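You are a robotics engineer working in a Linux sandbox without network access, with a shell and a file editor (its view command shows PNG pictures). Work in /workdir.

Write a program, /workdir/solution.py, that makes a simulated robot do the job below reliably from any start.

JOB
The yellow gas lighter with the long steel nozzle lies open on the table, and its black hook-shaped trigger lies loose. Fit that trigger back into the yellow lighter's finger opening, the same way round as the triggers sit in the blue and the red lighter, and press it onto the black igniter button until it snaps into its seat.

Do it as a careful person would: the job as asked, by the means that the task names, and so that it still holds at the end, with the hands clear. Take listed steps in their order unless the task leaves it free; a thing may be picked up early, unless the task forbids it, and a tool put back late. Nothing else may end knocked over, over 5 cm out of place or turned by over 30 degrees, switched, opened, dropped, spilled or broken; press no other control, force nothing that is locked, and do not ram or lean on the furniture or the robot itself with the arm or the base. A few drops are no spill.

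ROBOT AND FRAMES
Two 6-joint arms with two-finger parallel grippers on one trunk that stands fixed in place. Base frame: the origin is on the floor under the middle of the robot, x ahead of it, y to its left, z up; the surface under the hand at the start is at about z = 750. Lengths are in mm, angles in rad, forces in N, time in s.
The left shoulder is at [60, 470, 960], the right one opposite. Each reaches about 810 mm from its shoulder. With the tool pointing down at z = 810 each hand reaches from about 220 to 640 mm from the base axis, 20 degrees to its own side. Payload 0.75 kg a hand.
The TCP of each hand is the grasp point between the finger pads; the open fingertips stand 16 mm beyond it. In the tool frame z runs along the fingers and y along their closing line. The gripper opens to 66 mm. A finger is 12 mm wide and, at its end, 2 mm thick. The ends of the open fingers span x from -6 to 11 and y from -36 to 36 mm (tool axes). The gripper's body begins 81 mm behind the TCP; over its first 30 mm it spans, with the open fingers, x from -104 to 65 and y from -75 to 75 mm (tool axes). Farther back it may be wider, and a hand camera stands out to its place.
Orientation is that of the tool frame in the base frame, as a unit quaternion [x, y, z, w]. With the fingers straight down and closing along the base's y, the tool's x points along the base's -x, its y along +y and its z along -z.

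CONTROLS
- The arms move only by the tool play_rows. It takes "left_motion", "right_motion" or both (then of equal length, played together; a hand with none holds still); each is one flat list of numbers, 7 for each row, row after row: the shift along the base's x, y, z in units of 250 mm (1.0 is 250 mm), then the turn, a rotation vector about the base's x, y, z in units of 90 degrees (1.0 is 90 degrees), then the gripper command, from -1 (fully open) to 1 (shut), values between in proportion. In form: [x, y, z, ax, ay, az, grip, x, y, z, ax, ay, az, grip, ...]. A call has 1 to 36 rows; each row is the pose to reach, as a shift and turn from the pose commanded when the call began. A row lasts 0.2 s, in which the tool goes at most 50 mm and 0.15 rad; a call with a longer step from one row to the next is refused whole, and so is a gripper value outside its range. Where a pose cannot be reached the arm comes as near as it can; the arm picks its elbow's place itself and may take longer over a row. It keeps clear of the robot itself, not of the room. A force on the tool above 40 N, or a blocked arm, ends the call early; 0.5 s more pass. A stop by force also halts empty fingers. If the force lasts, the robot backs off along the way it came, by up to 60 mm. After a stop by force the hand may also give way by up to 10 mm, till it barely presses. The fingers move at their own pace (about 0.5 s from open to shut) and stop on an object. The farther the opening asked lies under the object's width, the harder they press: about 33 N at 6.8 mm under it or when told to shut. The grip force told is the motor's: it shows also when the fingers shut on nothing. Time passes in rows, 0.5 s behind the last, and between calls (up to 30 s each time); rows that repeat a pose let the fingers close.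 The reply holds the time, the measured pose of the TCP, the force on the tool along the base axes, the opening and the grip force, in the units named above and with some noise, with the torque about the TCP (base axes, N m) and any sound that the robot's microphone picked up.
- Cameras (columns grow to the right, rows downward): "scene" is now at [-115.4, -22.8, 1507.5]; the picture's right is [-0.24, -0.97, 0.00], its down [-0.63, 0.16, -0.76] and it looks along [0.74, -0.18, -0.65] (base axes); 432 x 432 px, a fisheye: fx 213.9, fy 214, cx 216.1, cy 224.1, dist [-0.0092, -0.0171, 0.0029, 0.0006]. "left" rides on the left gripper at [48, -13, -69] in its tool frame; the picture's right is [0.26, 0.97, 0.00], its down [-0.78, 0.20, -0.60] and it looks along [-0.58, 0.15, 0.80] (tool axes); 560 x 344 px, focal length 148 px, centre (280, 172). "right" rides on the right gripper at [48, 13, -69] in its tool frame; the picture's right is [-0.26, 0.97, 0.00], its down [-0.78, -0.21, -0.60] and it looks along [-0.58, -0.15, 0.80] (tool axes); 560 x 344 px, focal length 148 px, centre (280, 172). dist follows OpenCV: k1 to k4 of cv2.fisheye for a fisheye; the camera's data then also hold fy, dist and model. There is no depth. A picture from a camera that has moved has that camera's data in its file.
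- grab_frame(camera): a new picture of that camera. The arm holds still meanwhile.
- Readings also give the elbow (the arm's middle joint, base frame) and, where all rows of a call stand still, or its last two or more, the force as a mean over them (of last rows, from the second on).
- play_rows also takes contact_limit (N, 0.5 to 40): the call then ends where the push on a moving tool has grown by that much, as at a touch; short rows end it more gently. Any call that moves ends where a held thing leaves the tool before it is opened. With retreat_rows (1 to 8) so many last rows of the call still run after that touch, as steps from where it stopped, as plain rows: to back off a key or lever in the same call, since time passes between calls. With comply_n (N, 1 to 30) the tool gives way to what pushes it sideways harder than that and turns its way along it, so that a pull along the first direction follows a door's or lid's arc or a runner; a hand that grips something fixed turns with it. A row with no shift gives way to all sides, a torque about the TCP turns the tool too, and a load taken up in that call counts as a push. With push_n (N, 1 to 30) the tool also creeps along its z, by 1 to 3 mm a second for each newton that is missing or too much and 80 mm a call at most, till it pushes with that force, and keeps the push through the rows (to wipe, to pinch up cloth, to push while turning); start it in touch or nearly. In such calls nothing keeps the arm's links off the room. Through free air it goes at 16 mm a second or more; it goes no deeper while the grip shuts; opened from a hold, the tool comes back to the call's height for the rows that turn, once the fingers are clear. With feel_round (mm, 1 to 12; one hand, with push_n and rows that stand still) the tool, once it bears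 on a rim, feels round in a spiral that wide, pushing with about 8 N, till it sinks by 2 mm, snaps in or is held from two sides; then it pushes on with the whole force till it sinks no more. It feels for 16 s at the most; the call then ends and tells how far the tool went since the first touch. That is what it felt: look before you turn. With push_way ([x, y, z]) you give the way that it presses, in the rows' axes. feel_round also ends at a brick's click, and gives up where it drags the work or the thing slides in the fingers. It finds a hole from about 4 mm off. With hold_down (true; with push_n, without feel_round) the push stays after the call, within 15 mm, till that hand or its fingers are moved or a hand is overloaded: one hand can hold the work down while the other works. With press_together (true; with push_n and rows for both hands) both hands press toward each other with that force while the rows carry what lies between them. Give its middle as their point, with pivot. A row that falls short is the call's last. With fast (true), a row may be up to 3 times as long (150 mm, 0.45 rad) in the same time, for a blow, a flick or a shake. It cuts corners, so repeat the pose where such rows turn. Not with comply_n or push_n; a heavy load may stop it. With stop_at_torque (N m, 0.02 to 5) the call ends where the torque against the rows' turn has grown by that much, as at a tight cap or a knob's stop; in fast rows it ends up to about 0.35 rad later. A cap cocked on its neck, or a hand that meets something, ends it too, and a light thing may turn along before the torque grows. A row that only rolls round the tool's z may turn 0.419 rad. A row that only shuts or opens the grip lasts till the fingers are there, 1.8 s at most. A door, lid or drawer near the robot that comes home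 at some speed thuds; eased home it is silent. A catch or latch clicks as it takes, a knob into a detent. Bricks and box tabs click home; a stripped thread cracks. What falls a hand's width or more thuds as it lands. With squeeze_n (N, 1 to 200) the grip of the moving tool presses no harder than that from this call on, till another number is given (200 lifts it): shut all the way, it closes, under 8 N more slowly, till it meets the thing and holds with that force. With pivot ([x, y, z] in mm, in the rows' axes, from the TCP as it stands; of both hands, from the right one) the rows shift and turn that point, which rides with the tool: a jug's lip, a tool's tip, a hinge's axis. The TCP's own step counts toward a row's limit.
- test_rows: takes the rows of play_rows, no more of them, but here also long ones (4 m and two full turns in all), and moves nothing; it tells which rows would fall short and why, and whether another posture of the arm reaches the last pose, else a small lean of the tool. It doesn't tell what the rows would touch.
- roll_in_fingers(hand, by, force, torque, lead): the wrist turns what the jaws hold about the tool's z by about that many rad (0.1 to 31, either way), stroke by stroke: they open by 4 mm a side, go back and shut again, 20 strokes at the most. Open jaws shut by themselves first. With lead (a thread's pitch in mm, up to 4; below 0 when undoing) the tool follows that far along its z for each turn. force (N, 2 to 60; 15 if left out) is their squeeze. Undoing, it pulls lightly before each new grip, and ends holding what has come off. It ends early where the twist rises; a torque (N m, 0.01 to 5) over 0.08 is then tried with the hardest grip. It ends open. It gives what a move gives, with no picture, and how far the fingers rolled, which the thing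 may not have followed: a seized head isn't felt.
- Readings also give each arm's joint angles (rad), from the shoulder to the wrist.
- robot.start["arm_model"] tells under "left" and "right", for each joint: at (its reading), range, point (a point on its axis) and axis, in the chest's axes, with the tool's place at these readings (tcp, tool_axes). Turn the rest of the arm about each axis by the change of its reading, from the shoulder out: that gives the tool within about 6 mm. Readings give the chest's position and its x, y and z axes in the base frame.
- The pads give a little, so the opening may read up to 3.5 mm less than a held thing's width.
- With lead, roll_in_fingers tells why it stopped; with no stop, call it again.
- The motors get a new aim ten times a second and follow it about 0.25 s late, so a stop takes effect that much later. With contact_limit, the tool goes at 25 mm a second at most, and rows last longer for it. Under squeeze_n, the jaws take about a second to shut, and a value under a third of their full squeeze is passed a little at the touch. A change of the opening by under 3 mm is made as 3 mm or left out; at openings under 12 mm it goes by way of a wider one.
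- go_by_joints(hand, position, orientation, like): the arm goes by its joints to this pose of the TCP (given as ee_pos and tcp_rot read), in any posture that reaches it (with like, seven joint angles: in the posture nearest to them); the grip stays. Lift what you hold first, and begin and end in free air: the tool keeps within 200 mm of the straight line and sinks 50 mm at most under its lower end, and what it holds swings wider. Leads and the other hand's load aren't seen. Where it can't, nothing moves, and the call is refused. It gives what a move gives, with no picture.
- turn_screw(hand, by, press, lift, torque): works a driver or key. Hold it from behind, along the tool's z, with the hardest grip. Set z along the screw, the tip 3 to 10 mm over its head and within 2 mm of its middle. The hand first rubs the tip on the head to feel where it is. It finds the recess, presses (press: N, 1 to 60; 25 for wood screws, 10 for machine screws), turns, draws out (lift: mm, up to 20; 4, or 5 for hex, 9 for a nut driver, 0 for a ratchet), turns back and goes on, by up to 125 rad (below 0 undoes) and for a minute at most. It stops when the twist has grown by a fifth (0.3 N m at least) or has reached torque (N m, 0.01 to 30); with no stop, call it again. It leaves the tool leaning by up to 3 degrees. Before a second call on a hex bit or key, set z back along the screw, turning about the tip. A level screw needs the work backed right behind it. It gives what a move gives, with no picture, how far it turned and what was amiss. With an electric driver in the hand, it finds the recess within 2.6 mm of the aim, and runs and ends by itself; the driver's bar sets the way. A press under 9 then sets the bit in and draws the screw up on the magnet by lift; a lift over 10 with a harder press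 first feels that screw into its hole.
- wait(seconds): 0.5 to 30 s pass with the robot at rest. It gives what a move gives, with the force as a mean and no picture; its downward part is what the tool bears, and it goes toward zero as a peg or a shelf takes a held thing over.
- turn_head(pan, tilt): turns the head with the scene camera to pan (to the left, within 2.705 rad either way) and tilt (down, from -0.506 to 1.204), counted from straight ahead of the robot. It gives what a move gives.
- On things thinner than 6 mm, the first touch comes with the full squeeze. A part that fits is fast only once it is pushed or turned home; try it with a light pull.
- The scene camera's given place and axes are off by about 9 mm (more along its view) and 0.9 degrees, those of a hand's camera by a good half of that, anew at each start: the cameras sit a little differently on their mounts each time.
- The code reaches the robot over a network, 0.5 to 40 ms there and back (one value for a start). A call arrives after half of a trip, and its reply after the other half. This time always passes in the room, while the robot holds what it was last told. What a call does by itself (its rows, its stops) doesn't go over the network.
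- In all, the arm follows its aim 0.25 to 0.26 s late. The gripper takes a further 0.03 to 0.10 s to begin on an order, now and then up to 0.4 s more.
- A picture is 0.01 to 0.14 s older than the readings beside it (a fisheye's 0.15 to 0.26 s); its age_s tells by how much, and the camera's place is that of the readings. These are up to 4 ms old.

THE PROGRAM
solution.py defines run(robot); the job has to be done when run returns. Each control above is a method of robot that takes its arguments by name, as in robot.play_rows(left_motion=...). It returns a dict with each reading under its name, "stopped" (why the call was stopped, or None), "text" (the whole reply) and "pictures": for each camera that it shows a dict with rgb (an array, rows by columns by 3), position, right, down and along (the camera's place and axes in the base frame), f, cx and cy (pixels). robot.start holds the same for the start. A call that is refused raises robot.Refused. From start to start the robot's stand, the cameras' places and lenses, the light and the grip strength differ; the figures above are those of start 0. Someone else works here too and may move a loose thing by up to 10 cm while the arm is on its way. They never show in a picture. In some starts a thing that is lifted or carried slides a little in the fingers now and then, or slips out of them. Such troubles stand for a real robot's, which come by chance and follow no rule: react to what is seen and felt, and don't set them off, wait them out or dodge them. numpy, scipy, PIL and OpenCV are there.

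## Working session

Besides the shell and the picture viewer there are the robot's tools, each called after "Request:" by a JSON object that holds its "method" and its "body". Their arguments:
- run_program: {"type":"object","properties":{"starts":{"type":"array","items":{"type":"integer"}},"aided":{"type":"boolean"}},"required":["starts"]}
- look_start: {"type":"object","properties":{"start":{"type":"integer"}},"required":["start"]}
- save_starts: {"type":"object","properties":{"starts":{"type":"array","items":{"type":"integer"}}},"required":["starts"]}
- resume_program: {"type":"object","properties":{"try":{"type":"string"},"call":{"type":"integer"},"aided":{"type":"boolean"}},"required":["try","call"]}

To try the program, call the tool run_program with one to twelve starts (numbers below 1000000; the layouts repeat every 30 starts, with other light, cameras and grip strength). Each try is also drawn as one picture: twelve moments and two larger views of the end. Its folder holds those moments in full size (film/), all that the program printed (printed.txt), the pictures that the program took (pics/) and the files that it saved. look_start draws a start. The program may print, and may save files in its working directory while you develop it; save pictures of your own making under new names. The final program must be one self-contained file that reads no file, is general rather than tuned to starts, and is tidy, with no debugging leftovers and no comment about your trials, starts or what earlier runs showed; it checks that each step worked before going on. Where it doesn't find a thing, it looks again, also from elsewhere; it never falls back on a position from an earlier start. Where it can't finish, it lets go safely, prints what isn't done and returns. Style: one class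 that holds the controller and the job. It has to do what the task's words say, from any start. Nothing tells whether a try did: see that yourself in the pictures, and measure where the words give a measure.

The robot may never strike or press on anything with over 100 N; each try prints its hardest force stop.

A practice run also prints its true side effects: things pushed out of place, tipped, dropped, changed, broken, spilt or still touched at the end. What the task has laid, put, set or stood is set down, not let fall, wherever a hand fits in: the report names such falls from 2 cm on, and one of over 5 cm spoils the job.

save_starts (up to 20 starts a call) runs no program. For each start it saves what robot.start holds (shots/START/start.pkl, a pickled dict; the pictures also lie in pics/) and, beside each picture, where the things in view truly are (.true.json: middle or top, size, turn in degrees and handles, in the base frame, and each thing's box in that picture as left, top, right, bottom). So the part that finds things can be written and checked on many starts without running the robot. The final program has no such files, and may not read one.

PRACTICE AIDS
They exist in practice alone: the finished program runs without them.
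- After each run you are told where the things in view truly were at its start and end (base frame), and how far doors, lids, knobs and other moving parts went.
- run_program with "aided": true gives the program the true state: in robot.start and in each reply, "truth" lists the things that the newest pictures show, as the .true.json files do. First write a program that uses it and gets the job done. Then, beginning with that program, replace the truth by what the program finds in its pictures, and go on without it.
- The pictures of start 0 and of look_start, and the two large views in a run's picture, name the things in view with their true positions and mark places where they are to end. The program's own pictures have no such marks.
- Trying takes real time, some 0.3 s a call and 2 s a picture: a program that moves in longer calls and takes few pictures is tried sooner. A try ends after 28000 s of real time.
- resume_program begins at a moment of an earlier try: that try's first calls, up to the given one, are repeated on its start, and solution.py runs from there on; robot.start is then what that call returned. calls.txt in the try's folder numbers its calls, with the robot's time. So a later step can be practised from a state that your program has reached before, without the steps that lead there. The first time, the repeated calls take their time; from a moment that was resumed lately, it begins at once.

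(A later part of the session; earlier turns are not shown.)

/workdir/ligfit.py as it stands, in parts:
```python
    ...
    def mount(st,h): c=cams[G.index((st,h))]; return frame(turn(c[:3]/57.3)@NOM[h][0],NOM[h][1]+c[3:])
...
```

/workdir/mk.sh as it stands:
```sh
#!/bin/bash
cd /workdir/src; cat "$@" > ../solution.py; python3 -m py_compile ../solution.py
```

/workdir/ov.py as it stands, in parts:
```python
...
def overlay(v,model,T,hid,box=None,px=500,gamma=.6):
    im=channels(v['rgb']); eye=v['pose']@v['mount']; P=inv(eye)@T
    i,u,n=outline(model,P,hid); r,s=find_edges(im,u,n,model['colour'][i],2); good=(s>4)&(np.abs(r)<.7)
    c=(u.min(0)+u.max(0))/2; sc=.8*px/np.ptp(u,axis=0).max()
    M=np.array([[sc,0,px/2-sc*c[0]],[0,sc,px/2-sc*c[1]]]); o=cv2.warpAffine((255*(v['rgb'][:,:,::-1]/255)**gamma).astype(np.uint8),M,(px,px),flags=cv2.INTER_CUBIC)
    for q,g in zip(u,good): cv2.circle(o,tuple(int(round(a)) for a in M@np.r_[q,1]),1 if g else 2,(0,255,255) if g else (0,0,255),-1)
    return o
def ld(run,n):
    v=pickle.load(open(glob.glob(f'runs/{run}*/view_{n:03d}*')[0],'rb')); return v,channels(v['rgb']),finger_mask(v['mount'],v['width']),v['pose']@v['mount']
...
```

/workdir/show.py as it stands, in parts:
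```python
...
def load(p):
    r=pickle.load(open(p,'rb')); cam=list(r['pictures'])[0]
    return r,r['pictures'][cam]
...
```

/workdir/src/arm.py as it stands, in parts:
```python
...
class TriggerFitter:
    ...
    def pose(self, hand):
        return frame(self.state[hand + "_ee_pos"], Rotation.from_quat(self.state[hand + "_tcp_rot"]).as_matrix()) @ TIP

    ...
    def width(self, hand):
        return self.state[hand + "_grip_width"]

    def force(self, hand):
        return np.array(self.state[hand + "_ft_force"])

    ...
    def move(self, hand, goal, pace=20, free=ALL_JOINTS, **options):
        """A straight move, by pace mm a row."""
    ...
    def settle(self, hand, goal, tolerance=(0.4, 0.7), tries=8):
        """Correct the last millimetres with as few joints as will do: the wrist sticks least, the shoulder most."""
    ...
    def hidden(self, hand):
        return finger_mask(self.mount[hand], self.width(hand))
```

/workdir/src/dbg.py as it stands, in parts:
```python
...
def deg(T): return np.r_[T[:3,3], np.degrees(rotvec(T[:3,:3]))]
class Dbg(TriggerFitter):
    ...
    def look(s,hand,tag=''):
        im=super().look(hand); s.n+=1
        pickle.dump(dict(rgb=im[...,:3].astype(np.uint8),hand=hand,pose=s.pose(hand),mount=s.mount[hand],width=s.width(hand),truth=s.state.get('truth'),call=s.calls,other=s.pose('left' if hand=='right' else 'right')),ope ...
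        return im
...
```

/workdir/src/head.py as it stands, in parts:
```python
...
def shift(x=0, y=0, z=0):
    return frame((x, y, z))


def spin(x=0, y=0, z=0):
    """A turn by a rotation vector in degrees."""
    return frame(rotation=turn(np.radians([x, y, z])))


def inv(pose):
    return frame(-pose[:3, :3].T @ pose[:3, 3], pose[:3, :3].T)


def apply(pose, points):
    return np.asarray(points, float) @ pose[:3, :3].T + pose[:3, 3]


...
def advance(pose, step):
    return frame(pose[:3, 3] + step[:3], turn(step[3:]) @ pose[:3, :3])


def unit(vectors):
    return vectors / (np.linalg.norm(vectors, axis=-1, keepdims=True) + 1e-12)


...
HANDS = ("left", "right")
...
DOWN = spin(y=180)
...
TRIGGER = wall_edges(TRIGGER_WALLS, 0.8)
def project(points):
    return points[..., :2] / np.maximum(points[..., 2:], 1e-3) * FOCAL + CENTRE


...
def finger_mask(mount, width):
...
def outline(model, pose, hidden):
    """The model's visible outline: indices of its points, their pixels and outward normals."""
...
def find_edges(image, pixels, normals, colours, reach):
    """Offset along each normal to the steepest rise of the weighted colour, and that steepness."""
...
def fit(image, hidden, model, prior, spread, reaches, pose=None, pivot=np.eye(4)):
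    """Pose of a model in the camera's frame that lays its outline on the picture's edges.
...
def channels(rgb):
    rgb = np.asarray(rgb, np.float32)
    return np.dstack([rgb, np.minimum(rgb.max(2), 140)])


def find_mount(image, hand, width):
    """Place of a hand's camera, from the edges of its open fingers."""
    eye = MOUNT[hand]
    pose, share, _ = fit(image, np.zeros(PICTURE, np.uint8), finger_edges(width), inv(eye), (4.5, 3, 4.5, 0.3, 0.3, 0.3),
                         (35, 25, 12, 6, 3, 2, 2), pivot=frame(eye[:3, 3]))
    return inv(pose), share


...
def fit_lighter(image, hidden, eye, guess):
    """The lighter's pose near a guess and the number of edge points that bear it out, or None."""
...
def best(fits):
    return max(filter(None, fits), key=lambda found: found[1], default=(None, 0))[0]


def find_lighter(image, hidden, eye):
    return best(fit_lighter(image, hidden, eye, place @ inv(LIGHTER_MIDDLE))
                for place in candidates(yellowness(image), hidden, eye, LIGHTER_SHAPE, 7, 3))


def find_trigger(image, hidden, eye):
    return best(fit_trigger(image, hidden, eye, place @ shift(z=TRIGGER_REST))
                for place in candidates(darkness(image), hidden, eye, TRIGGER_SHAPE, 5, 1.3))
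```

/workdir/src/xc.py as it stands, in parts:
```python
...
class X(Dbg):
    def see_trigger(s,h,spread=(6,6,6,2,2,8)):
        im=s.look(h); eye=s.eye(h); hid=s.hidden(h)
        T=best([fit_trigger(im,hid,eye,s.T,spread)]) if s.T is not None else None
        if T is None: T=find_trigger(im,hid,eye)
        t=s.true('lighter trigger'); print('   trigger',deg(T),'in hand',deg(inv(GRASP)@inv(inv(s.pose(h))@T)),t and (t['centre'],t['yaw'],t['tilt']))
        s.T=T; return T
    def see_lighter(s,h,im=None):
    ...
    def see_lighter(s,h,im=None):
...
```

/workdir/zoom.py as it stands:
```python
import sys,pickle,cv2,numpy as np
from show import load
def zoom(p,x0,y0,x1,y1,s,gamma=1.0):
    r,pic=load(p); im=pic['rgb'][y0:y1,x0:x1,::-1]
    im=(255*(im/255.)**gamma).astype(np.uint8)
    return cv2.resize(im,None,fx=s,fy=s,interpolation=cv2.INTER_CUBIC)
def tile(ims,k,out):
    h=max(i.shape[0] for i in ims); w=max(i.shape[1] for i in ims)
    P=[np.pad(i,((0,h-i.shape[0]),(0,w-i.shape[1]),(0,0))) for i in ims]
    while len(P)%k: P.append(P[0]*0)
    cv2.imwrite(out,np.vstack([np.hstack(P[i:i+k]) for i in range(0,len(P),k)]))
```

View /workdir/v/a.png

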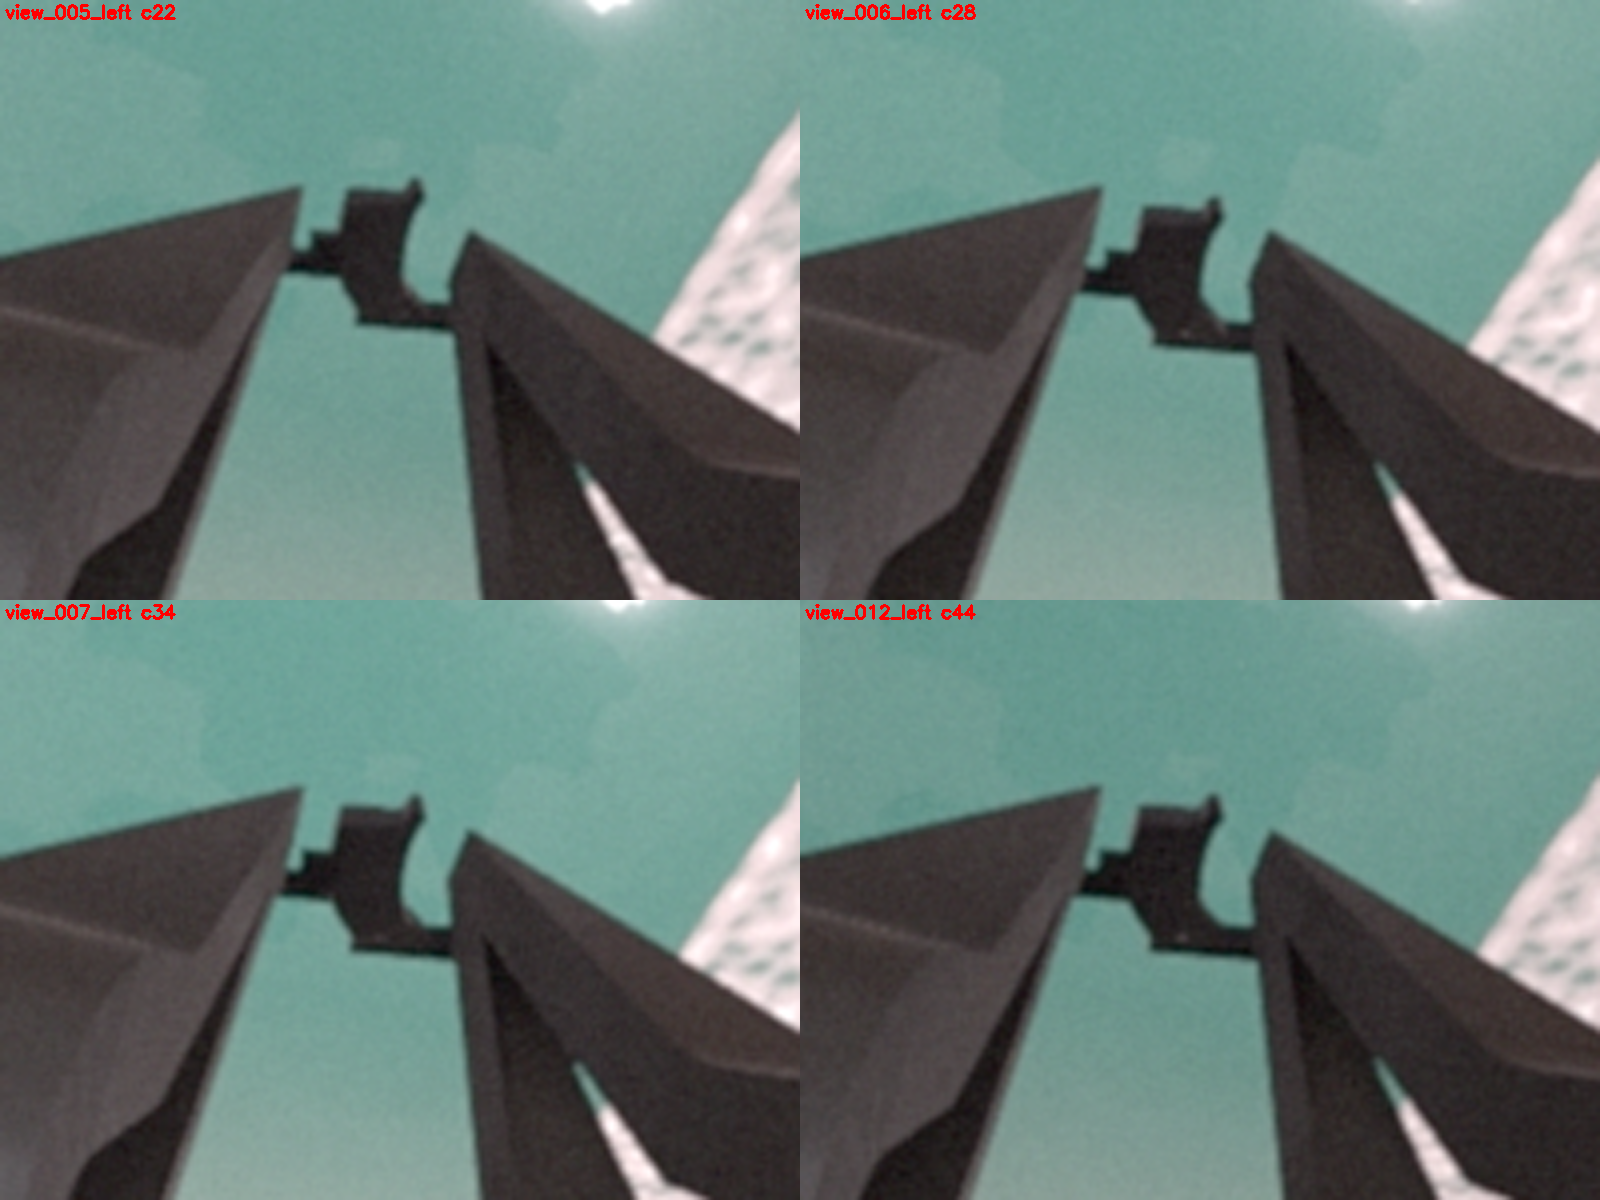

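```bash
cd /workdir; rm -f v/a.png; python3 - <<'E'
from ov import *
import json
print([ (json.load(open(f'shots/{s}/pics/000_left.json'))['f']) for s in range(12)], json.load(open('shots/0/pics/000_left.json')))
ims=[]
for n in (1,2,3,7,12):
    v,im,hid,eye=ld('024',n)
    m,sh=find_mount(im,'left',v['width']); print(n,v['width'],deg(m),sh)
M=[]
for s in range(30):
    d=pickle.load(open(f'shots/{s}/start.pkl','rb'))
    M.append([np.r_[find_mount(channels(d['pictures'][h]['rgb']),h,d[h+'_grip_width'])[0][:3,3]] for h in HANDS])
M=np.array(M); print(M.mean(0),M.std(0))
v,im,hid,eye=ld('024',7)
g=shift(388.28,14.43,750.11)@spin(-1.1,1.1,11.2)
ray=unit(eye[:3,3]-g[:3,3])
for dz,sp in ((0,6),(5,.01)):
    gg=shift(*(ray*dz/ray[2]))@g
    P,sh,cn=fit(im,hid,TRIGGER,inv(eye)@gg,(6,6,sp,2,2,8),(3,2,2,1.5,1.5)); print(deg(eye@P),sh,cn); ims.append(overlay(v,TRIGGER,eye@P,hid,px=600))
o=v['rgb'][110:200,240:340,::-1].astype(np.float32); o=cv2.resize(o,(666,600),interpolation=cv2.INTER_CUBIC); md=np.median(o.reshape(-1,3),0); ims.append(np.clip(128+(o-md)*8,0,255).astype(np.uint8)[:,30:630])
tile(ims,3,'v/a.png')
E
```

```text
[148.2, 148.2, 148.2, 148.2, 148.2, 148.2, 148.2, 148.2, 148.2, 148.2, 148.2, 148.2] {'position': [341.7, 291.3, 1078.7], 'right': [-0.2542, 0.9671, 0.0073], 'down': [0.7819, 0.201, 0.5901], 'along': [0.5693, 0.1557, -0.8073], 'f': 148.2, 'cx': 280.0, 'cy': 172.0, 'age_s': 0.03}
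1 65.9 [ 41.75 -14.63 -83.36 -31.27 -23.83  72.09] 0.96875
2 65.9 [ 41.72 -15.   -82.6  -31.41 -23.87  71.8 ] 0.9895833333333334
3 25.9 [ 40.9  -14.61 -82.95 -31.05 -23.53  71.93] 0.8695652173913043
7 25.9 [ 41.15 -14.61 -83.42 -31.02 -23.56  71.96] 0.9130434782608695
12 26.6 [ 41.19 -14.75 -83.61 -31.07 -23.5   71.93] 0.9239130434782609
[[ 43.81 -13.83 -86.23]
 [ 44.97  12.64 -85.52]] [[4.18 2.56 5.11]
 [4.47 2.67 4.92]]
[388.28  14.43 750.11  -1.13   1.16  11.19] 1.0 112
[387.01  17.23 755.11   4.9   -0.66  11.92] 0.7524752475247525 76
```

View /workdir/v/a.png

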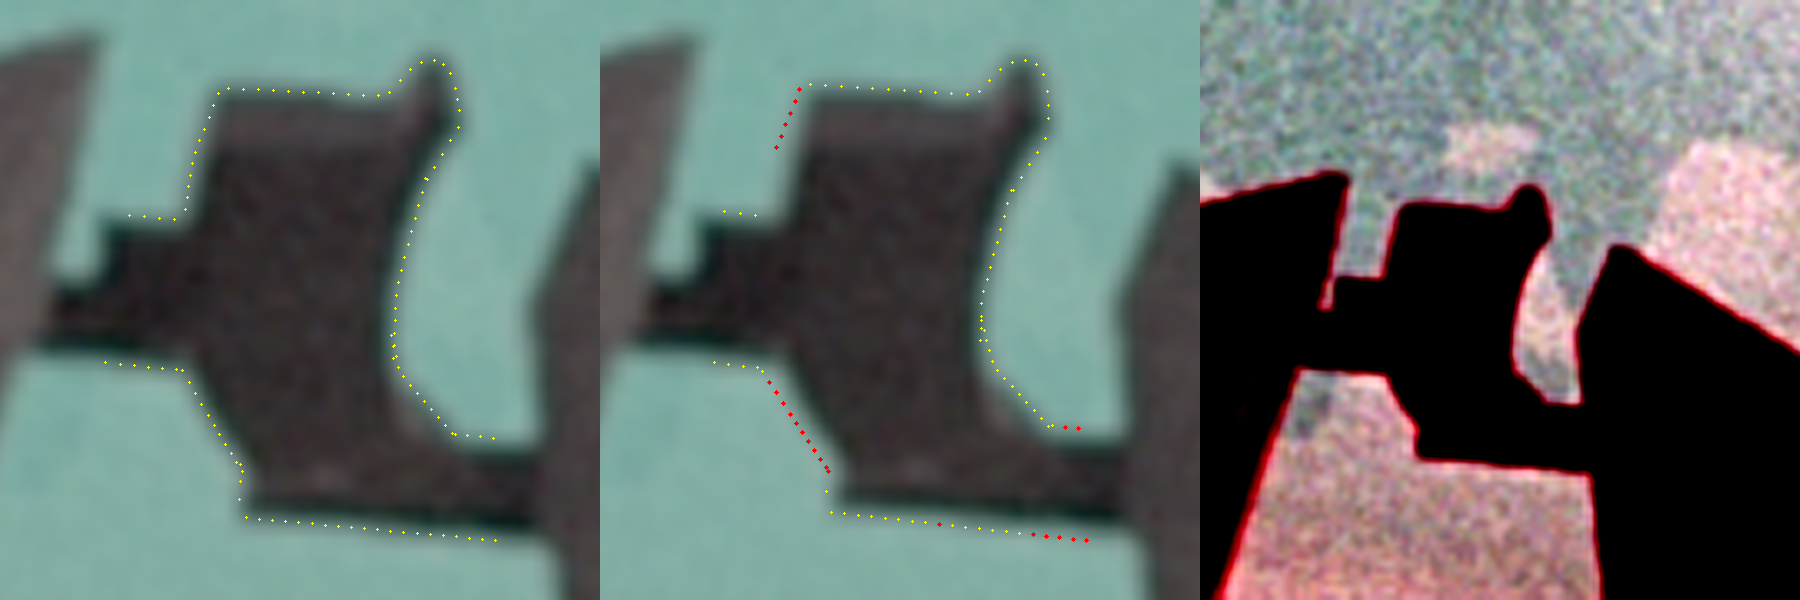

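```bash
cd /workdir; cat > src/x10.py <<'E'
GRASP = shift(-6.5, 9.8, 0) @ spin(z=-90-8) @ DOWN
def run(robot):
    c=X(robot); c.L={}; c.G=None; c.T=None; c.verbose=False
    for h in HANDS: c.mount[h],sh=find_mount(channels(robot.start['pictures'][h]['rgb']),h,c.width(h))
    c.move('right',shift(300,-250,920)@DOWN)
    h='left'; log=[]
    def touch(g):
        zs=[]
        for k in range(14):
            c.move(h,shift(z=-2.5)@c.pose(h),2); zs.append(c.pose(h)[2,3])
            if len(zs)>2 and zs[-3]-zs[-1]<.5: break
        c.look(h); log.append(('touch',c.n,zs[-1])); print('touch',np.array(zs),c.force(h))
        c.move(h,shift(z=25)@c.pose(h),8)
    c.move(h,shift(320,80,920)@DOWN); c.see_lighter(h)
    c.move(h,c.L[h]@shift(70,-90,110)@DOWN); c.see_trigger(h)
    c.opening[h]=30
    c.move(h,shift(z=65)@c.T@GRASP); c.see_trigger(h); log.append(('T',c.n,c.T))
    for up in (45,28,14):
        g=c.T@shift(z=up)@GRASP; c.move(h,g,6); c.settle(h,g,(1.5,2),2); c.see_trigger(h); log.append(('T',c.n,c.T))
    touch(g); c.move(h,shift(z=25)@c.pose(h),8)
    P=shift(-38,8,0)@spin(z=-90)@DOWN; c.opening[h]=12
    for up in (75,55,38,25):
        g=c.L[h]@shift(z=up)@P; c.move(h,g,12); c.settle(h,g,(1.5,2),2)
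        im=c.look(h); c.L[h]=best([fit_lighter(im,c.hidden(h),c.eye(h),c.L[h])]) if up<70 else find_lighter(im,c.hidden(h),c.eye(h))
        print('L',deg(c.L[h])); log.append(('L',c.n,c.L[h]))
    g=c.L[h]@shift(0,-48,25)@P; c.move(h,g,8); g=shift(z=-12)@g; c.move(h,g,5); touch(g)
    pickle.dump(log,open('cal.pkl','wb'))
E
./mk.sh head.py arm.py dbg.py xc.py x10.py
```

```text
(no output)
```

Request:
{"method": "run_program", "body": {"starts": [0,4,8,12,2], "aided": true}}

```text
start 0: the program crashed; ended at 44 s after 37 calls; force stops 0; side effects: none; picture: runs/025_start0/film.png
truly, at the start (base frame, mm): yellow lighter igniter button middle [277.0, 111.0, 759.0], slid to -0.0 (shut 0.0, open 4.0); lighter trigger middle [385.0, 13.0, 754.0], turned -90.0 degrees; ignition wire middle [305.0, 108.0, 761.0]; gas lighter middle [331.0, 105.0, 757.0], turned 0.0 degrees; gas hose middle [298.0, 105.0, 756.0]; yellow lighter gas lever middle [266.0, 101.0, 761.0], slid to -0.0 (shut 0.0, open 4.0); tape roll middle [572.0, 345.0, 763.0], turned -70.0 degrees; lighter cover middle [548.0, 184.0, 755.0], turned 58.0 degrees; small screwdriver middle [575.0, -7.0, 758.0], turned 51.0 degrees; tweezers middle [505.0, 476.0, 754.0], turned -8.0 degrees; lighter cover middle [525.0, -243.0, 764.0], turned 3.0 degrees; lighter trigger middle [548.0, -239.0, 759.0], turned -90.0 degrees; gas lighter middle [581.0, -240.0, 757.0], turned 3.0 degrees; pliers middle [498.0, 562.0, 758.0], turned -22.0 degrees; tape tile middle [635.0, 425.0, 751.0], turned -82.0 degrees; lighter collar middle [640.0, -16.0, 759.0], turned -174.0 degrees
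truly, at the end (base frame, mm): yellow lighter igniter button middle [277.0, 111.0, 759.0], slid to -0.0 (shut 0.0, open 4.0); ignition wire middle [305.0, 108.0, 761.0]; gas hose middle [298.0, 105.0, 756.0]; gas lighter middle [331.0, 105.0, 757.0], turned 0.0 degrees; yellow lighter gas lever middle [266.0, 101.0, 761.0], slid to -0.0 (shut 0.0, open 4.0); yellow lighter flame lever middle [257.0, 88.0, 759.0], turned to 0.0 degrees (shut -14.0, open 14.0); lighter trigger middle [385.0, 13.0, 754.0], turned -90.0 degrees; lighter cover middle [548.0, 184.0, 755.0], turned 58.0 degrees; lighter cover middle [525.0, -243.0, 764.0], turned 3.0 degrees; lighter cover middle [535.0, -317.0, 764.0], turned -4.0 degrees; small screwdriver middle [575.0, -7.0, 758.0], turned 51.0 degrees; gas lighter middle [581.0, -240.0, 757.0], turned 3.0 degrees; lighter trigger middle [548.0, -239.0, 759.0], turned -90.0 degrees; lace mat middle [600.0, 100.0, 750.0], its own corners [[476.0, 273.0, 750.0], [476.0, -73.0, 750.0], [724.0, -74.0, 750.0], [724.0, 273.0, 750.0]], 100% lying open; gas lighter middle [592.0, -320.0, 757.0], turned -4.0 degrees; lighter trigger middle [558.0, -315.0, 759.0], turned -90.0 degrees
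truly, parts that move: yellow lighter igniter button slides from 0 (shut) to 4 (open) mm: -0 at the start, -0 to -0 on the way, -0 at the end; yellow lighter gas lever slides from 0 (shut) to 4 (open) mm: -0 at the start, -0 to -0 on the way, -0 at the end; yellow lighter flame lever turns from -14 (shut) to 14 (open) degrees: 0 at the start, 0 to 0 on the way, 0 at the end
   trigger [384.62  19.39 752.28   3.32  -0.45  11.35] in hand [  -6.59   18.26 -106.5    -0.08   -0.84  -85.4 ] ([385.0, 13.0, 754.0], -90.0, 0)
   trigger [386.16  15.47 747.4   -1.04  -0.83  11.51] in hand [  3.53   0.42 -67.41   2.86   4.8   -0.05] ([385.0, 13.0, 754.0], -90.0, 0)
   trigger [387.7   15.02 747.92  -1.8   -0.39  11.66] in hand [  0.38  -1.97 -43.4   -0.64   0.61   0.18] ([385.0, 13.0, 754.0], -90.0, 0)
   trigger [388.2   14.33 747.95  -2.07   0.62  11.3 ] in hand [  2.05  -0.94 -26.08  -1.71   0.03  -0.8 ] ([385.0, 13.0, 754.0], -90.0, 0)
   trigger [388.24  14.08 749.14  -1.71   0.97  11.36] in hand [  1.21  -0.94 -12.52  -0.11  -0.42  -0.28] ([385.0, 13.0, 754.0], -90.0, 0)
touch [761.07 756.88 755.77 753.57 751.17 751.17 751.06] [ 7.1 -9.6 14. ]
L [332.98 110.9  749.61  -0.5    1.16  -0.72]
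L [334.05 109.4  748.03  -0.61   1.54  -1.03]
L [333.72 109.27 749.6   -0.61   1.14  -0.72]
Traceback (most recent call last):
  File "solution.py", line 609, in run
    print('L',deg(c.L[h])); log.append(('L',c.n,c.L[h]))
              ~~~^^^^^^^^
  File "solution.py", line 512, in deg
    def deg(T): return np.r_[T[:3,3], np.degrees(rotvec(T[:3,:3]))]
                             ~^^^^^^
TypeError: 'NoneType' object is not subscriptable

start 4: the program crashed; ended at 46 s after 39 calls; force stops 0; side effects: none; picture: runs/025_start4/film.png
truly, at the start (base frame, mm): yellow lighter igniter button middle [277.0, 111.0, 759.0], slid to -0.0 (shut 0.0, open 4.0); lighter trigger middle [385.0, 13.0, 754.0], turned -90.0 degrees; ignition wire middle [305.0, 108.0, 761.0]; gas hose middle [298.0, 105.0, 756.0]; gas lighter middle [331.0, 105.0, 757.0], turned 0.0 degrees; yellow lighter gas lever middle [266.0, 101.0, 761.0], slid to -0.0 (shut 0.0, open 4.0); yellow lighter flame lever middle [257.0, 88.0, 759.0], turned to 0.0 degrees (shut -14.0, open 14.0); lighter cover middle [525.0, -243.0, 764.0], turned 3.0 degrees; lighter cover middle [548.0, 184.0, 755.0], turned 58.0 degrees; small screwdriver middle [575.0, -7.0, 758.0], turned 51.0 degrees; lighter trigger middle [548.0, -239.0, 759.0], turned -90.0 degrees; gas lighter middle [581.0, -240.0, 757.0], turned 3.0 degrees; tape roll middle [572.0, 345.0, 763.0], turned -70.0 degrees; lighter cover middle [535.0, -317.0, 764.0], turned -4.0 degrees; lace mat middle [600.0, 100.0, 750.0], its own corners [[476.0, 273.0, 750.0], [476.0, -73.0, 750.0], [724.0, -74.0, 750.0], [724.0, 273.0, 750.0]], 100% lying open; lighter collar middle [597.0, -246.0, 759.0], turned 5.0 degrees
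truly, at the end (base frame, mm): yellow lighter igniter button middle [277.0, 111.0, 759.0], slid to -0.0 (shut 0.0, open 4.0); ignition wire middle [305.0, 108.0, 761.0]; gas hose middle [298.0, 105.0, 756.0]; gas lighter middle [331.0, 105.0, 757.0], turned 0.0 degrees; yellow lighter gas lever middle [266.0, 101.0, 761.0], slid to -0.0 (shut 0.0, open 4.0); yellow lighter flame lever middle [257.0, 88.0, 759.0], turned to 0.0 degrees (shut -14.0, open 14.0); lighter trigger middle [385.0, 13.0, 754.0], turned -90.0 degrees; nozzle insulator middle [537.0, 45.0, 754.0], turned -62.0 degrees; lighter cover middle [548.0, 184.0, 755.0], turned 58.0 degrees; lighter cover middle [525.0, -243.0, 764.0], turned 3.0 degrees; lighter cover middle [535.0, -317.0, 764.0], turned -4.0 degrees; small screwdriver middle [575.0, -7.0, 758.0], turned 51.0 degrees; gas lighter middle [581.0, -240.0, 757.0], turned 3.0 degrees; lighter trigger middle [548.0, -239.0, 759.0], turned -90.0 degrees; lace mat middle [600.0, 100.0, 750.0], its own corners [[476.0, 273.0, 750.0], [476.0, -73.0, 750.0], [724.0, -74.0, 750.0], [724.0, 273.0, 750.0]], 100% lying open; gas lighter middle [592.0, -320.0, 757.0], turned -4.0 degrees
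truly, parts that move: yellow lighter igniter button slides from 0 (shut) to 4 (open) mm: -0 at the start, -0 to -0 on the way, -0 at the end; yellow lighter gas lever slides from 0 (shut) to 4 (open) mm: -0 at the start, -0 to -0 on the way, -0 at the end; yellow lighter flame lever turns from -14 (shut) to 14 (open) degrees: 0 at the start, 0 to 0 on the way, 0 at the end
   trigger [390.28  26.73 748.56   2.67  -1.84  11.26] in hand [  -3.56   21.64 -110.56    0.32   -0.93  -85.38] ([385.0, 13.0, 754.0], -90.0, 0)
   trigger [390.32  23.85 748.55   2.75  -0.46  11.41] in hand [  4.14   2.73 -73.7    0.35  -0.41   0.1 ] ([385.0, 13.0, 754.0], -90.0, 0)
   trigger [390.68  22.04 748.92   2.25   0.02  11.17] in hand [  0.97  -0.47 -44.97   0.19   1.58  -0.15] ([385.0, 13.0, 754.0], -90.0, 0)
   trigger [390.85  20.99 749.34   2.06  -0.05  11.1 ] in hand [  1.72  -0.56 -26.92   0.52   1.36  -0.05] ([385.0, 13.0, 754.0], -90.0, 0)
   trigger [390.28  20.41 749.83   2.39  -0.02  11.03] in hand [  1.87   0.29 -12.47   0.35  -0.1   -0.12] ([385.0, 13.0, 754.0], -90.0, 0)
touch [758.06 750.77 748.38 748.48 748.48] [-2.   1.5 14. ]
L [338.43 117.48 748.26   1.42   0.43  -1.43]
L [337.4  115.77 748.01   1.79   0.54  -1.65]
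L [337.44 114.6  748.3    2.79   0.32  -1.7 ]
Traceback (most recent call last):
  File "solution.py", line 609, in run
    print('L',deg(c.L[h])); log.append(('L',c.n,c.L[h]))
              ~~~^^^^^^^^
  File "solution.py", line 512, in deg
    def deg(T): return np.r_[T[:3,3], np.degrees(rotvec(T[:3,:3]))]
                             ~^^^^^^
TypeError: 'NoneType' object is not subscriptable

start 8: the program crashed; ended at 47 s after 39 calls; force stops 0; side effects: none; picture: runs/025_start8/film.png
truly, at the start (base frame, mm): yellow lighter igniter button middle [277.0, 111.0, 759.0], slid to -0.0 (shut 0.0, open 4.0); lighter trigger middle [385.0, 13.0, 754.0], turned -90.0 degrees; yellow lighter flame lever middle [257.0, 88.0, 759.0], turned to 0.0 degrees (shut -14.0, open 14.0); yellow lighter gas lever middle [266.0, 101.0, 761.0], slid to -0.0 (shut 0.0, open 4.0); gas lighter middle [331.0, 105.0, 757.0], turned 0.0 degrees; ignition wire middle [305.0, 108.0, 761.0]; gas hose middle [298.0, 105.0, 756.0]; tape roll middle [572.0, 345.0, 763.0], turned -70.0 degrees; lighter cover middle [548.0, 184.0, 755.0], turned 58.0 degrees; tweezers middle [505.0, 476.0, 754.0], turned -8.0 degrees; tweezer arm middle [500.0, 481.0, 754.0], turned to -0.0 degrees (shut 0.0, open 4.0); small screwdriver middle [575.0, -7.0, 758.0], turned 51.0 degrees; lighter cover middle [525.0, -243.0, 764.0], turned 3.0 degrees; tape tile middle [635.0, 425.0, 751.0], turned -82.0 degrees; pliers middle [498.0, 562.0, 758.0], turned -22.0 degrees; gas lighter middle [581.0, -240.0, 757.0], turned 3.0 degrees
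truly, at the end (base frame, mm): yellow lighter igniter button middle [277.0, 111.0, 759.0], slid to -0.0 (shut 0.0, open 4.0); ignition wire middle [305.0, 108.0, 761.0]; gas hose middle [298.0, 105.0, 756.0]; gas lighter middle [331.0, 105.0, 757.0], turned 0.0 degrees; yellow lighter gas lever middle [266.0, 101.0, 761.0], slid to -0.0 (shut 0.0, open 4.0); yellow lighter flame lever middle [257.0, 88.0, 759.0], turned to 0.0 degrees (shut -14.0, open 14.0); lighter trigger middle [385.0, 13.0, 754.0], turned -90.0 degrees; lighter cover middle [548.0, 184.0, 755.0], turned 58.0 degrees; lighter cover middle [525.0, -243.0, 764.0], turned 3.0 degrees; lighter cover middle [535.0, -317.0, 764.0], turned -4.0 degrees; small screwdriver middle [575.0, -7.0, 758.0], turned 51.0 degrees; gas lighter middle [581.0, -240.0, 757.0], turned 3.0 degrees; lighter trigger middle [548.0, -239.0, 759.0], turned -90.0 degrees; lace mat middle [600.0, 100.0, 750.0], its own corners [[476.0, 273.0, 750.0], [476.0, -73.0, 750.0], [724.0, -74.0, 750.0], [724.0, 273.0, 750.0]], 100% lying open; gas lighter middle [592.0, -320.0, 757.0], turned -4.0 degrees; lighter trigger middle [558.0, -315.0, 759.0], turned -90.0 degrees
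truly, parts that move: yellow lighter igniter button slides from 0 (shut) to 4 (open) mm: -0 at the start, -0 to -0 on the way, -0 at the end; yellow lighter flame lever turns from -14 (shut) to 14 (open) degrees: 0 at the start, 0 to 0 on the way, 0 at the end; yellow lighter gas lever slides from 0 (shut) to 4 (open) mm: -0 at the start, -0 to -0 on the way, -0 at the end; tweezer arm turns from 0 (shut) to 4 (open) degrees: -0 at the start, -0 to -0 on the way, -0 at the end
   trigger [382.55  18.15 752.78  -0.9   -0.14   8.6 ] in hand [ -14.77   16.63 -110.85   -2.47    1.03  -85.82] ([385.0, 13.0, 754.0], -90.0, 0)
   trigger [383.72  14.28 752.31  -1.03   0.95   9.  ] in hand [  1.47  -3.31 -64.63   1.39   0.79   0.49] ([385.0, 13.0, 754.0], -90.0, 0)
   trigger [384.4   14.83 752.78  -0.58   0.9    9.11] in hand [ -0.     1.22 -45.13  -0.44  -1.07  -0.01] ([385.0, 13.0, 754.0], -90.0, 0)
   trigger [384.76  14.44 753.03  -1.     0.97   9.17] in hand [ -0.99   0.04 -27.61   0.32  -0.64  -0.29] ([385.0, 13.0, 754.0], -90.0, 0)
   trigger [385.34  14.21 753.11  -0.95   0.93   9.11] in hand [ -0.16  -0.26 -14.75   0.52  -0.52  -0.18] ([385.0, 13.0, 754.0], -90.0, 0)
touch [763.72 760.82 757.74 754.72 753.22 752.02 752.01 751.91] [ 3.  -4.6 15.8]
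L [330.68 107.72 750.49  -0.81   1.7   -3.14]
L [331.22 106.42 749.75  -0.25   1.97  -3.47]
L [331.82 106.58 749.82   0.14   1.85  -3.42]
Traceback (most recent call last):
  File "solution.py", line 609, in run
    print('L',deg(c.L[h])); log.append(('L',c.n,c.L[h]))
              ~~~^^^^^^^^
  File "solution.py", line 512, in deg
    def deg(T): return np.r_[T[:3,3], np.degrees(rotvec(T[:3,:3]))]
                             ~^^^^^^
TypeError: 'NoneType' object is not subscriptable

start 12: the program crashed; ended at 42 s after 35 calls; force stops 0; side effects: none; picture: runs/025_start12/film.png
truly, at the start (base frame, mm): lighter trigger middle [385.0, 13.0, 754.0], turned -90.0 degrees; yellow lighter flame lever middle [257.0, 88.0, 759.0], turned to 0.0 degrees (shut -14.0, open 14.0); yellow lighter gas lever middle [266.0, 101.0, 761.0], slid to -0.0 (shut 0.0, open 4.0); gas lighter middle [331.0, 105.0, 757.0], turned 0.0 degrees; ignition wire middle [305.0, 108.0, 761.0]; gas hose middle [298.0, 105.0, 756.0]; small screwdriver middle [575.0, -7.0, 758.0], turned 51.0 degrees; lighter cover middle [548.0, 185.0, 755.0], turned 58.0 degrees; lighter cover middle [525.0, -243.0, 764.0], turned 3.0 degrees; tape roll middle [572.0, 345.0, 763.0], turned -70.0 degrees; lighter trigger middle [548.0, -239.0, 759.0], turned -90.0 degrees; gas lighter middle [581.0, -240.0, 757.0], turned 3.0 degrees; lace mat middle [600.0, 100.0, 750.0], its own corners [[476.0, 273.0, 750.0], [476.0, -73.0, 750.0], [724.0, -73.0, 750.0], [724.0, 273.0, 750.0]], 100% lying open; lighter collar middle [640.0, -16.0, 759.0], turned -174.0 degrees; tweezers middle [505.0, 476.0, 754.0], turned -8.0 degrees; tweezer arm middle [500.0, 481.0, 754.0], turned to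 -0.0 degrees (shut 0.0, open 4.0)
truly, at the end (base frame, mm): yellow lighter igniter button middle [277.0, 111.0, 759.0], slid to -0.0 (shut 0.0, open 4.0); ignition wire middle [305.0, 108.0, 761.0]; gas hose middle [298.0, 105.0, 756.0]; gas lighter middle [331.0, 105.0, 757.0], turned 0.0 degrees; yellow lighter gas lever middle [266.0, 101.0, 761.0], slid to -0.0 (shut 0.0, open 4.0); yellow lighter flame lever middle [257.0, 88.0, 759.0], turned to 0.0 degrees (shut -14.0, open 14.0); lighter trigger middle [385.0, 13.0, 754.0], turned -90.0 degrees; lighter cover middle [548.0, 185.0, 755.0], turned 58.0 degrees; lighter cover middle [525.0, -243.0, 764.0], turned 3.0 degrees; small screwdriver middle [575.0, -7.0, 758.0], turned 51.0 degrees; lighter cover middle [535.0, -316.0, 764.0], turned -4.0 degrees; gas lighter middle [581.0, -240.0, 757.0], turned 3.0 degrees; lace mat middle [600.0, 100.0, 750.0], its own corners [[476.0, 273.0, 750.0], [476.0, -73.0, 750.0], [724.0, -73.0, 750.0], [724.0, 273.0, 750.0]], 100% lying open; lighter trigger middle [548.0, -239.0, 759.0], turned -90.0 degrees; gas lighter middle [592.0, -320.0, 757.0], turned -4.0 degrees; lighter trigger middle [558.0, -315.0, 759.0], turned -90.0 degrees
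truly, parts that move: yellow lighter flame lever turns from -14 (shut) to 14 (open) degrees: 0 at the start, 0 to 0 on the way, 0 at the end; yellow lighter gas lever slides from 0 (shut) to 4 (open) mm: -0 at the start, -0 to -0 on the way, -0 at the end; tweezer arm turns from 0 (shut) to 4 (open) degrees: -0 at the start, -0 to -0 on the way, -0 at the end; yellow lighter igniter button slides from 0 (shut) to 4 (open) mm: -0 at the start, -0 to -0 on the way, -0 at the end
   trigger [390.81  15.44 748.57   2.23  -1.4   12.02] in hand [  -2.88   18.57 -113.17   -2.06   -3.25  -85.34] ([385.0, 13.0, 754.0], -90.0, 0)
   trigger [389.11  12.7  747.55   0.14  -2.65  11.78] in hand [  5.04   3.31 -62.88   3.84   2.89  -0.44] ([385.0, 13.0, 754.0], -90.0, 0)
   trigger [388.35  11.95 748.8   -0.32  -2.54  11.63] in hand [  0.51   1.94 -46.11   0.16   1.2    0.01] ([385.0, 13.0, 754.0], -90.0, 0)
   trigger [387.64  11.55 749.45  -0.27  -2.51  11.63] in hand [  0.75  -0.09 -26.16   0.     0.02  -0.02] ([385.0, 13.0, 754.0], -90.0, 0)
   trigger [386.98  11.46 749.98  -0.11  -2.25  11.56] in hand [ -0.11   0.51 -15.2   -0.41  -0.63  -0.1 ] ([385.0, 13.0, 754.0], -90.0, 0)
touch [758.81 753.74 749.45 748.16 748.16 748.16] [-9.4 15.2 13. ]
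L [336.6  105.4  750.16   0.11  -1.33  -1.28]
L [335.79 105.27 749.12  -0.47  -1.35  -1.35]
L [334.66 105.23 749.84  -0.88  -1.64  -1.3 ]
Traceback (most recent call last):
  File "solution.py", line 609, in run
    print('L',deg(c.L[h])); log.append(('L',c.n,c.L[h]))
              ~~~^^^^^^^^
  File "solution.py", line 512, in deg
    def deg(T): return np.r_[T[:3,3], np.degrees(rotvec(T[:3,:3]))]
                             ~^^^^^^
TypeError: 'NoneType' object is not subscriptable

start 2: the program crashed; ended at 48 s after 40 calls; force stops 0; side effects: none; picture: runs/025_start2/film.png
truly, at the start (base frame, mm): yellow lighter igniter button middle [327.0, 111.0, 759.0], slid to -0.0 (shut 0.0, open 4.0); ignition wire middle [355.0, 108.0, 761.0]; lighter trigger middle [435.0, 13.0, 754.0], turned -90.0 degrees; gas hose middle [348.0, 105.0, 756.0]; gas lighter middle [381.0, 105.0, 757.0], turned 0.0 degrees; yellow lighter gas lever middle [316.0, 101.0, 761.0], slid to -0.0 (shut 0.0, open 4.0); yellow lighter flame lever middle [307.0, 88.0, 759.0], turned to 0.0 degrees (shut -14.0, open 14.0); lighter cover middle [598.0, 184.0, 755.0], turned 58.0 degrees; tape roll middle [622.0, 345.0, 763.0], turned -70.0 degrees; small screwdriver middle [625.0, -7.0, 758.0], turned 51.0 degrees; lighter cover middle [575.0, -243.0, 764.0], turned 3.0 degrees; tweezers middle [555.0, 476.0, 754.0], turned -8.0 degrees; tweezer arm middle [550.0, 481.0, 754.0], turned to -0.0 degrees (shut 0.0, open 4.0); lighter trigger middle [598.0, -239.0, 759.0], turned -90.0 degrees; gas lighter middle [631.0, -240.0, 757.0], turned 3.0 degrees; lace mat middle [650.0, 100.0, 750.0], its own corners [[526.0, 273.0, 750.0], [526.0, -73.0, 750.0], [774.0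, -74.0, 750.0], [774.0, 273.0, 750.0]], 100% lying open
truly, at the end (base frame, mm): yellow lighter igniter button middle [327.0, 111.0, 759.0], slid to -0.0 (shut 0.0, open 4.0); ignition wire middle [355.0, 108.0, 761.0]; gas lighter middle [381.0, 105.0, 757.0], turned 0.0 degrees; gas hose middle [348.0, 105.0, 756.0]; yellow lighter gas lever middle [316.0, 101.0, 761.0], slid to -0.0 (shut 0.0, open 4.0); yellow lighter flame lever middle [307.0, 88.0, 759.0], turned to 0.0 degrees (shut -14.0, open 14.0); lighter trigger middle [435.0, 13.0, 754.0], turned -90.0 degrees; lighter cover middle [598.0, 184.0, 755.0], turned 58.0 degrees; small screwdriver middle [625.0, -7.0, 758.0], turned 51.0 degrees; lace mat middle [650.0, 100.0, 750.0], its own corners [[526.0, 273.0, 750.0], [526.0, -73.0, 750.0], [774.0, -74.0, 750.0], [774.0, 273.0, 750.0]], 100% lying open; lighter cover middle [575.0, -243.0, 764.0], turned 3.0 degrees; lighter cover middle [585.0, -317.0, 764.0], turned -4.0 degrees; gas lighter middle [631.0, -240.0, 757.0], turned 3.0 degrees; gas lighter middle [642.0, -320.0, 757.0], turned -4.0 degrees; tape roll middle [622.0, 345.0, 763.0], turned -70.0 degrees; candle snuffer middle [536.0, -517.0, 766.0], turned -78.0 degrees
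truly, parts that move: yellow lighter igniter button slides from 0 (shut) to 4 (open) mm: -0 at the start, -0 to -0 on the way, -0 at the end; yellow lighter gas lever slides from 0 (shut) to 4 (open) mm: -0 at the start, -0 to -0 on the way, -0 at the end; yellow lighter flame lever turns from -14 (shut) to 14 (open) degrees: 0 at the start, 0 to 0 on the way, 0 at the end; tweezer arm turns from 0 (shut) to 4 (open) degrees: -0 at the start, -0 to -0 on the way, -0 at the end
   trigger [432.8   13.35 748.82   0.84  -1.05  14.05] in hand [  12.02   23.95 -122.63    2.91    1.7   -87.01] ([435.0, 13.0, 754.0], -90.0, 0)
   trigger [434.21  13.36 748.59  -1.47  -0.44  14.9 ] in hand [  0.34  -1.57 -62.32   2.51   2.56   0.72] ([435.0, 13.0, 754.0], -90.0, 0)
   trigger [435.22  13.33 748.7   -2.32   0.76  14.91] in hand [ -0.89  -2.45 -46.27  -1.07   1.25   0.28] ([435.0, 13.0, 754.0], -90.0, 0)
   trigger [435.96  13.41 749.51  -2.25   1.21  15.08] in hand [ -0.09  -1.76 -26.51  -0.83  -0.81   0.21] ([435.0, 13.0, 754.0], -90.0, 0)
   trigger [436.2   13.67 749.87  -2.24   0.92  15.04] in hand [ -0.74   0.37 -14.81   0.07  -0.46  -0.17] ([435.0, 13.0, 754.0], -90.0, 0)
touch [762.06 758.97 754.07 750.28 749.87 749.67 749.97] [-13.   16.6   9.9]
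L [380.59 108.12 748.86  -1.27   1.89   2.87]
L [382.1  108.94 748.93  -0.39   1.56   2.92]
L [382.26 108.84 748.23  -0.91   1.72   2.97]
Traceback (most recent call last):
  File "solution.py", line 609, in run
    print('L',deg(c.L[h])); log.append(('L',c.n,c.L[h]))
              ~~~^^^^^^^^
  File "solution.py", line 512, in deg
    def deg(T): return np.r_[T[:3,3], np.degrees(rotvec(T[:3,:3]))]
                             ~^^^^^^
TypeError: 'NoneType' object is not subscriptable
```

```bash
cd /workdir; cat > t7.py <<'E'
from ov import *
for s in (0,4,8,12,2):
    run=f'025_start{s}'
    out=[]
    for n in (3,4,5,6,7):
        v=pickle.load(open(glob.glob(f'runs/{run}/view_{n:03d}*')[0],'rb')); im=channels(v['rgb']); hid=finger_mask(v['mount'],v['width']); eye=v['pose']@v['mount']
        T=find_trigger(im,hid,eye) if n==3 else T
        P,sh,cn=fit(im,hid,TRIGGER,inv(eye)@T,(6,6,6,2,2,8),(4,3,3,2,2,1.5,1.5,1.5)); T=eye@P
        i,u,nn=outline(TRIGGER,P,hid); r,sl=find_edges(im,u,nn,TRIGGER['colour'][i],2)
        # joint estimate of edge bias
        J=np.array([((project(apply(P@advance(np.eye(4),st),TRIGGER['point'][i]))-u)*nn).sum(1) for st in 1e-5*np.eye(6)]).T/1e-5
        A=np.c_[J[:,[0,1,2,5]],np.ones(len(u))]; ok=np.abs(r)<.7; x=np.linalg.lstsq(A[ok],r[ok],rcond=None)[0]
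        m,_=find_mount(im,'left',v['width'])
        print(s,n,'hand',v['pose'][2,3].round(1),'T',deg(T)[2:].round(1),'n',cn,'bias',x[4].round(2),'dz',x[2].round(1),'above tips',(-(inv(v['pose'])@T)[2,3]).round(1),'mount',v['mount'][:3,3].round(1),m[:3,3].round(1))
E
python3 t7.py
```

```text
0 3 hand 814.5 T [747.1  -3.3  -0.4  11.5] n 171 bias -0.09 dz 1.3 above tips -66.0 mount [ 42.  -14.1 -83.4] [ 41.5 -15.  -84.2]
0 4 hand 790.9 T [747.7  -2.7   0.1  11.6] n 149 bias -0.07 dz 1.0 above tips -43.6 mount [ 42.  -14.1 -83.4] [ 41.6 -14.9 -84.2]
0 5 hand 773.7 T [747.9  -2.4   0.8  11.3] n 135 bias -0.09 dz 0.9 above tips -26.4 mount [ 42.  -14.1 -83.4] [ 41.6 -14.9 -84.2]
0 6 hand 761.5 T [749.1  -1.8   1.   11.3] n 134 bias -0.12 dz 1.0 above tips -12.6 mount [ 42.  -14.1 -83.4] [ 41.4 -15.  -83.9]
0 7 hand 751.1 T [749.9  -1.4   1.2  11.3] n 134 bias -0.17 dz 1.1 above tips -1.6 mount [ 42.  -14.1 -83.4] [ 41.2 -14.8 -83.5]
4 3 hand 822.7 T [748.5   2.3  -0.2  11.4] n 178 bias -0.04 dz 0.5 above tips -73.8 mount [ 47.6 -13.  -89.6] [ 47.1 -13.3 -90.1]
4 4 hand 794.3 T [748.9   2.1   0.1  11.2] n 147 bias -0.04 dz 0.5 above tips -44.7 mount [ 47.6 -13.  -89.6] [ 47.1 -13.3 -90.1]
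4 5 hand 776.6 T [749.3   2.   -0.   11.1] n 134 bias -0.06 dz 0.7 above tips -26.6 mount [ 47.6 -13.  -89.6] [ 47.1 -13.2 -90.1]
4 6 hand 762.7 T [749.8   2.4  -0.   11. ] n 132 bias -0.03 dz 0.2 above tips -12.5 mount [ 47.6 -13.  -89.6] [ 47.  -13.2 -90. ]
4 7 hand 748.5 T [750.2   2.7  -0.1  11.2] n 130 bias -0.05 dz 0.3 above tips 2.5 mount [ 47.6 -13.  -89.6] [ 46.9 -13.2 -89.9]
8 3 hand 816.9 T [752.3  -1.1   1.2   8.9] n 177 bias -0.03 dz 0.5 above tips -64.2 mount [ 44.1 -16.7 -86.3] [ 43.6 -17.1 -86.8]
8 4 hand 797.9 T [752.8  -0.6   0.9   9.1] n 160 bias -0.01 dz 0.2 above tips -45.3 mount [ 44.1 -16.7 -86.3] [ 43.5 -17.1 -86.8]
8 5 hand 780.6 T [753.   -1.    1.    9.1] n 134 bias -0.07 dz 0.6 above tips -27.7 mount [ 44.1 -16.7 -86.3] [ 43.5 -17.1 -86.8]
8 6 hand 767.8 T [753.1  -1.    0.9   9.1] n 129 bias -0.07 dz 0.5 above tips -14.7 mount [ 44.1 -16.7 -86.3] [ 43.5 -17.  -86.7]
8 7 hand 751.9 T [753.9  -0.6   1.3   9.1] n 127 bias -0.06 dz 0.4 above tips 1.9 mount [ 44.1 -16.7 -86.3] [ 43.6 -17.1 -86.9]
12 3 hand 810.2 T [747.4  -1.3  -2.2  11.7] n 162 bias -0.01 dz 0.2 above tips -61.8 mount [ 42.  -15.4 -86.6] [ 41.2 -16.  -86.5]
12 4 hand 794.6 T [748.7  -0.8  -2.4  11.6] n 151 bias -0.01 dz 0.1 above tips -46.0 mount [ 42.  -15.4 -86.6] [ 41.2 -16.  -86.4]
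12 5 hand 775.2 T [749.4  -0.4  -2.4  11.6] n 138 bias -0.07 dz 0.7 above tips -26.2 mount [ 42.  -15.4 -86.6] [ 41.2 -15.9 -86.5]
12 6 hand 764.9 T [750.   -0.2  -2.2  11.6] n 133 bias -0.07 dz 0.6 above tips -15.4 mount [ 42.  -15.4 -86.6] [ 41.2 -15.9 -86.4]
12 7 hand 748.2 T [750.6   0.7  -2.1  11.6] n 141 bias -0.08 dz 0.5 above tips 2.3 mount [ 42.  -15.4 -86.6] [ 41.4 -16.  -87. ]
2 3 hand 810.6 T [748.5  -2.5  -0.1  14.9] n 173 bias -0.09 dz 1.5 above tips -61.5 mount [ 40.5 -15.6 -82.2] [ 40.  -16.1 -82.4]
2 4 hand 794.7 T [748.6  -2.7   0.9  14.9] n 154 bias -0.08 dz 0.9 above tips -46.4 mount [ 40.5 -15.6 -82.2] [ 40.  -16.1 -82.3]
2 5 hand 775.8 T [749.5  -2.4   1.3  15.1] n 136 bias -0.08 dz 0.8 above tips -26.8 mount [ 40.5 -15.6 -82.2] [ 40.  -16.  -82.3]
2 6 hand 764.5 T [749.9  -2.3   0.9  15. ] n 131 bias -0.1 dz 0.8 above tips -14.9 mount [ 40.5 -15.6 -82.2] [ 40.  -15.9 -82.4]
2 7 hand 750.0 T [750.6  -1.4   1.4  15. ] n 131 bias -0.16 dz 0.9 above tips 0.4 mount [ 40.5 -15.6 -82.2] [ 40.1 -16.  -82.5]
```

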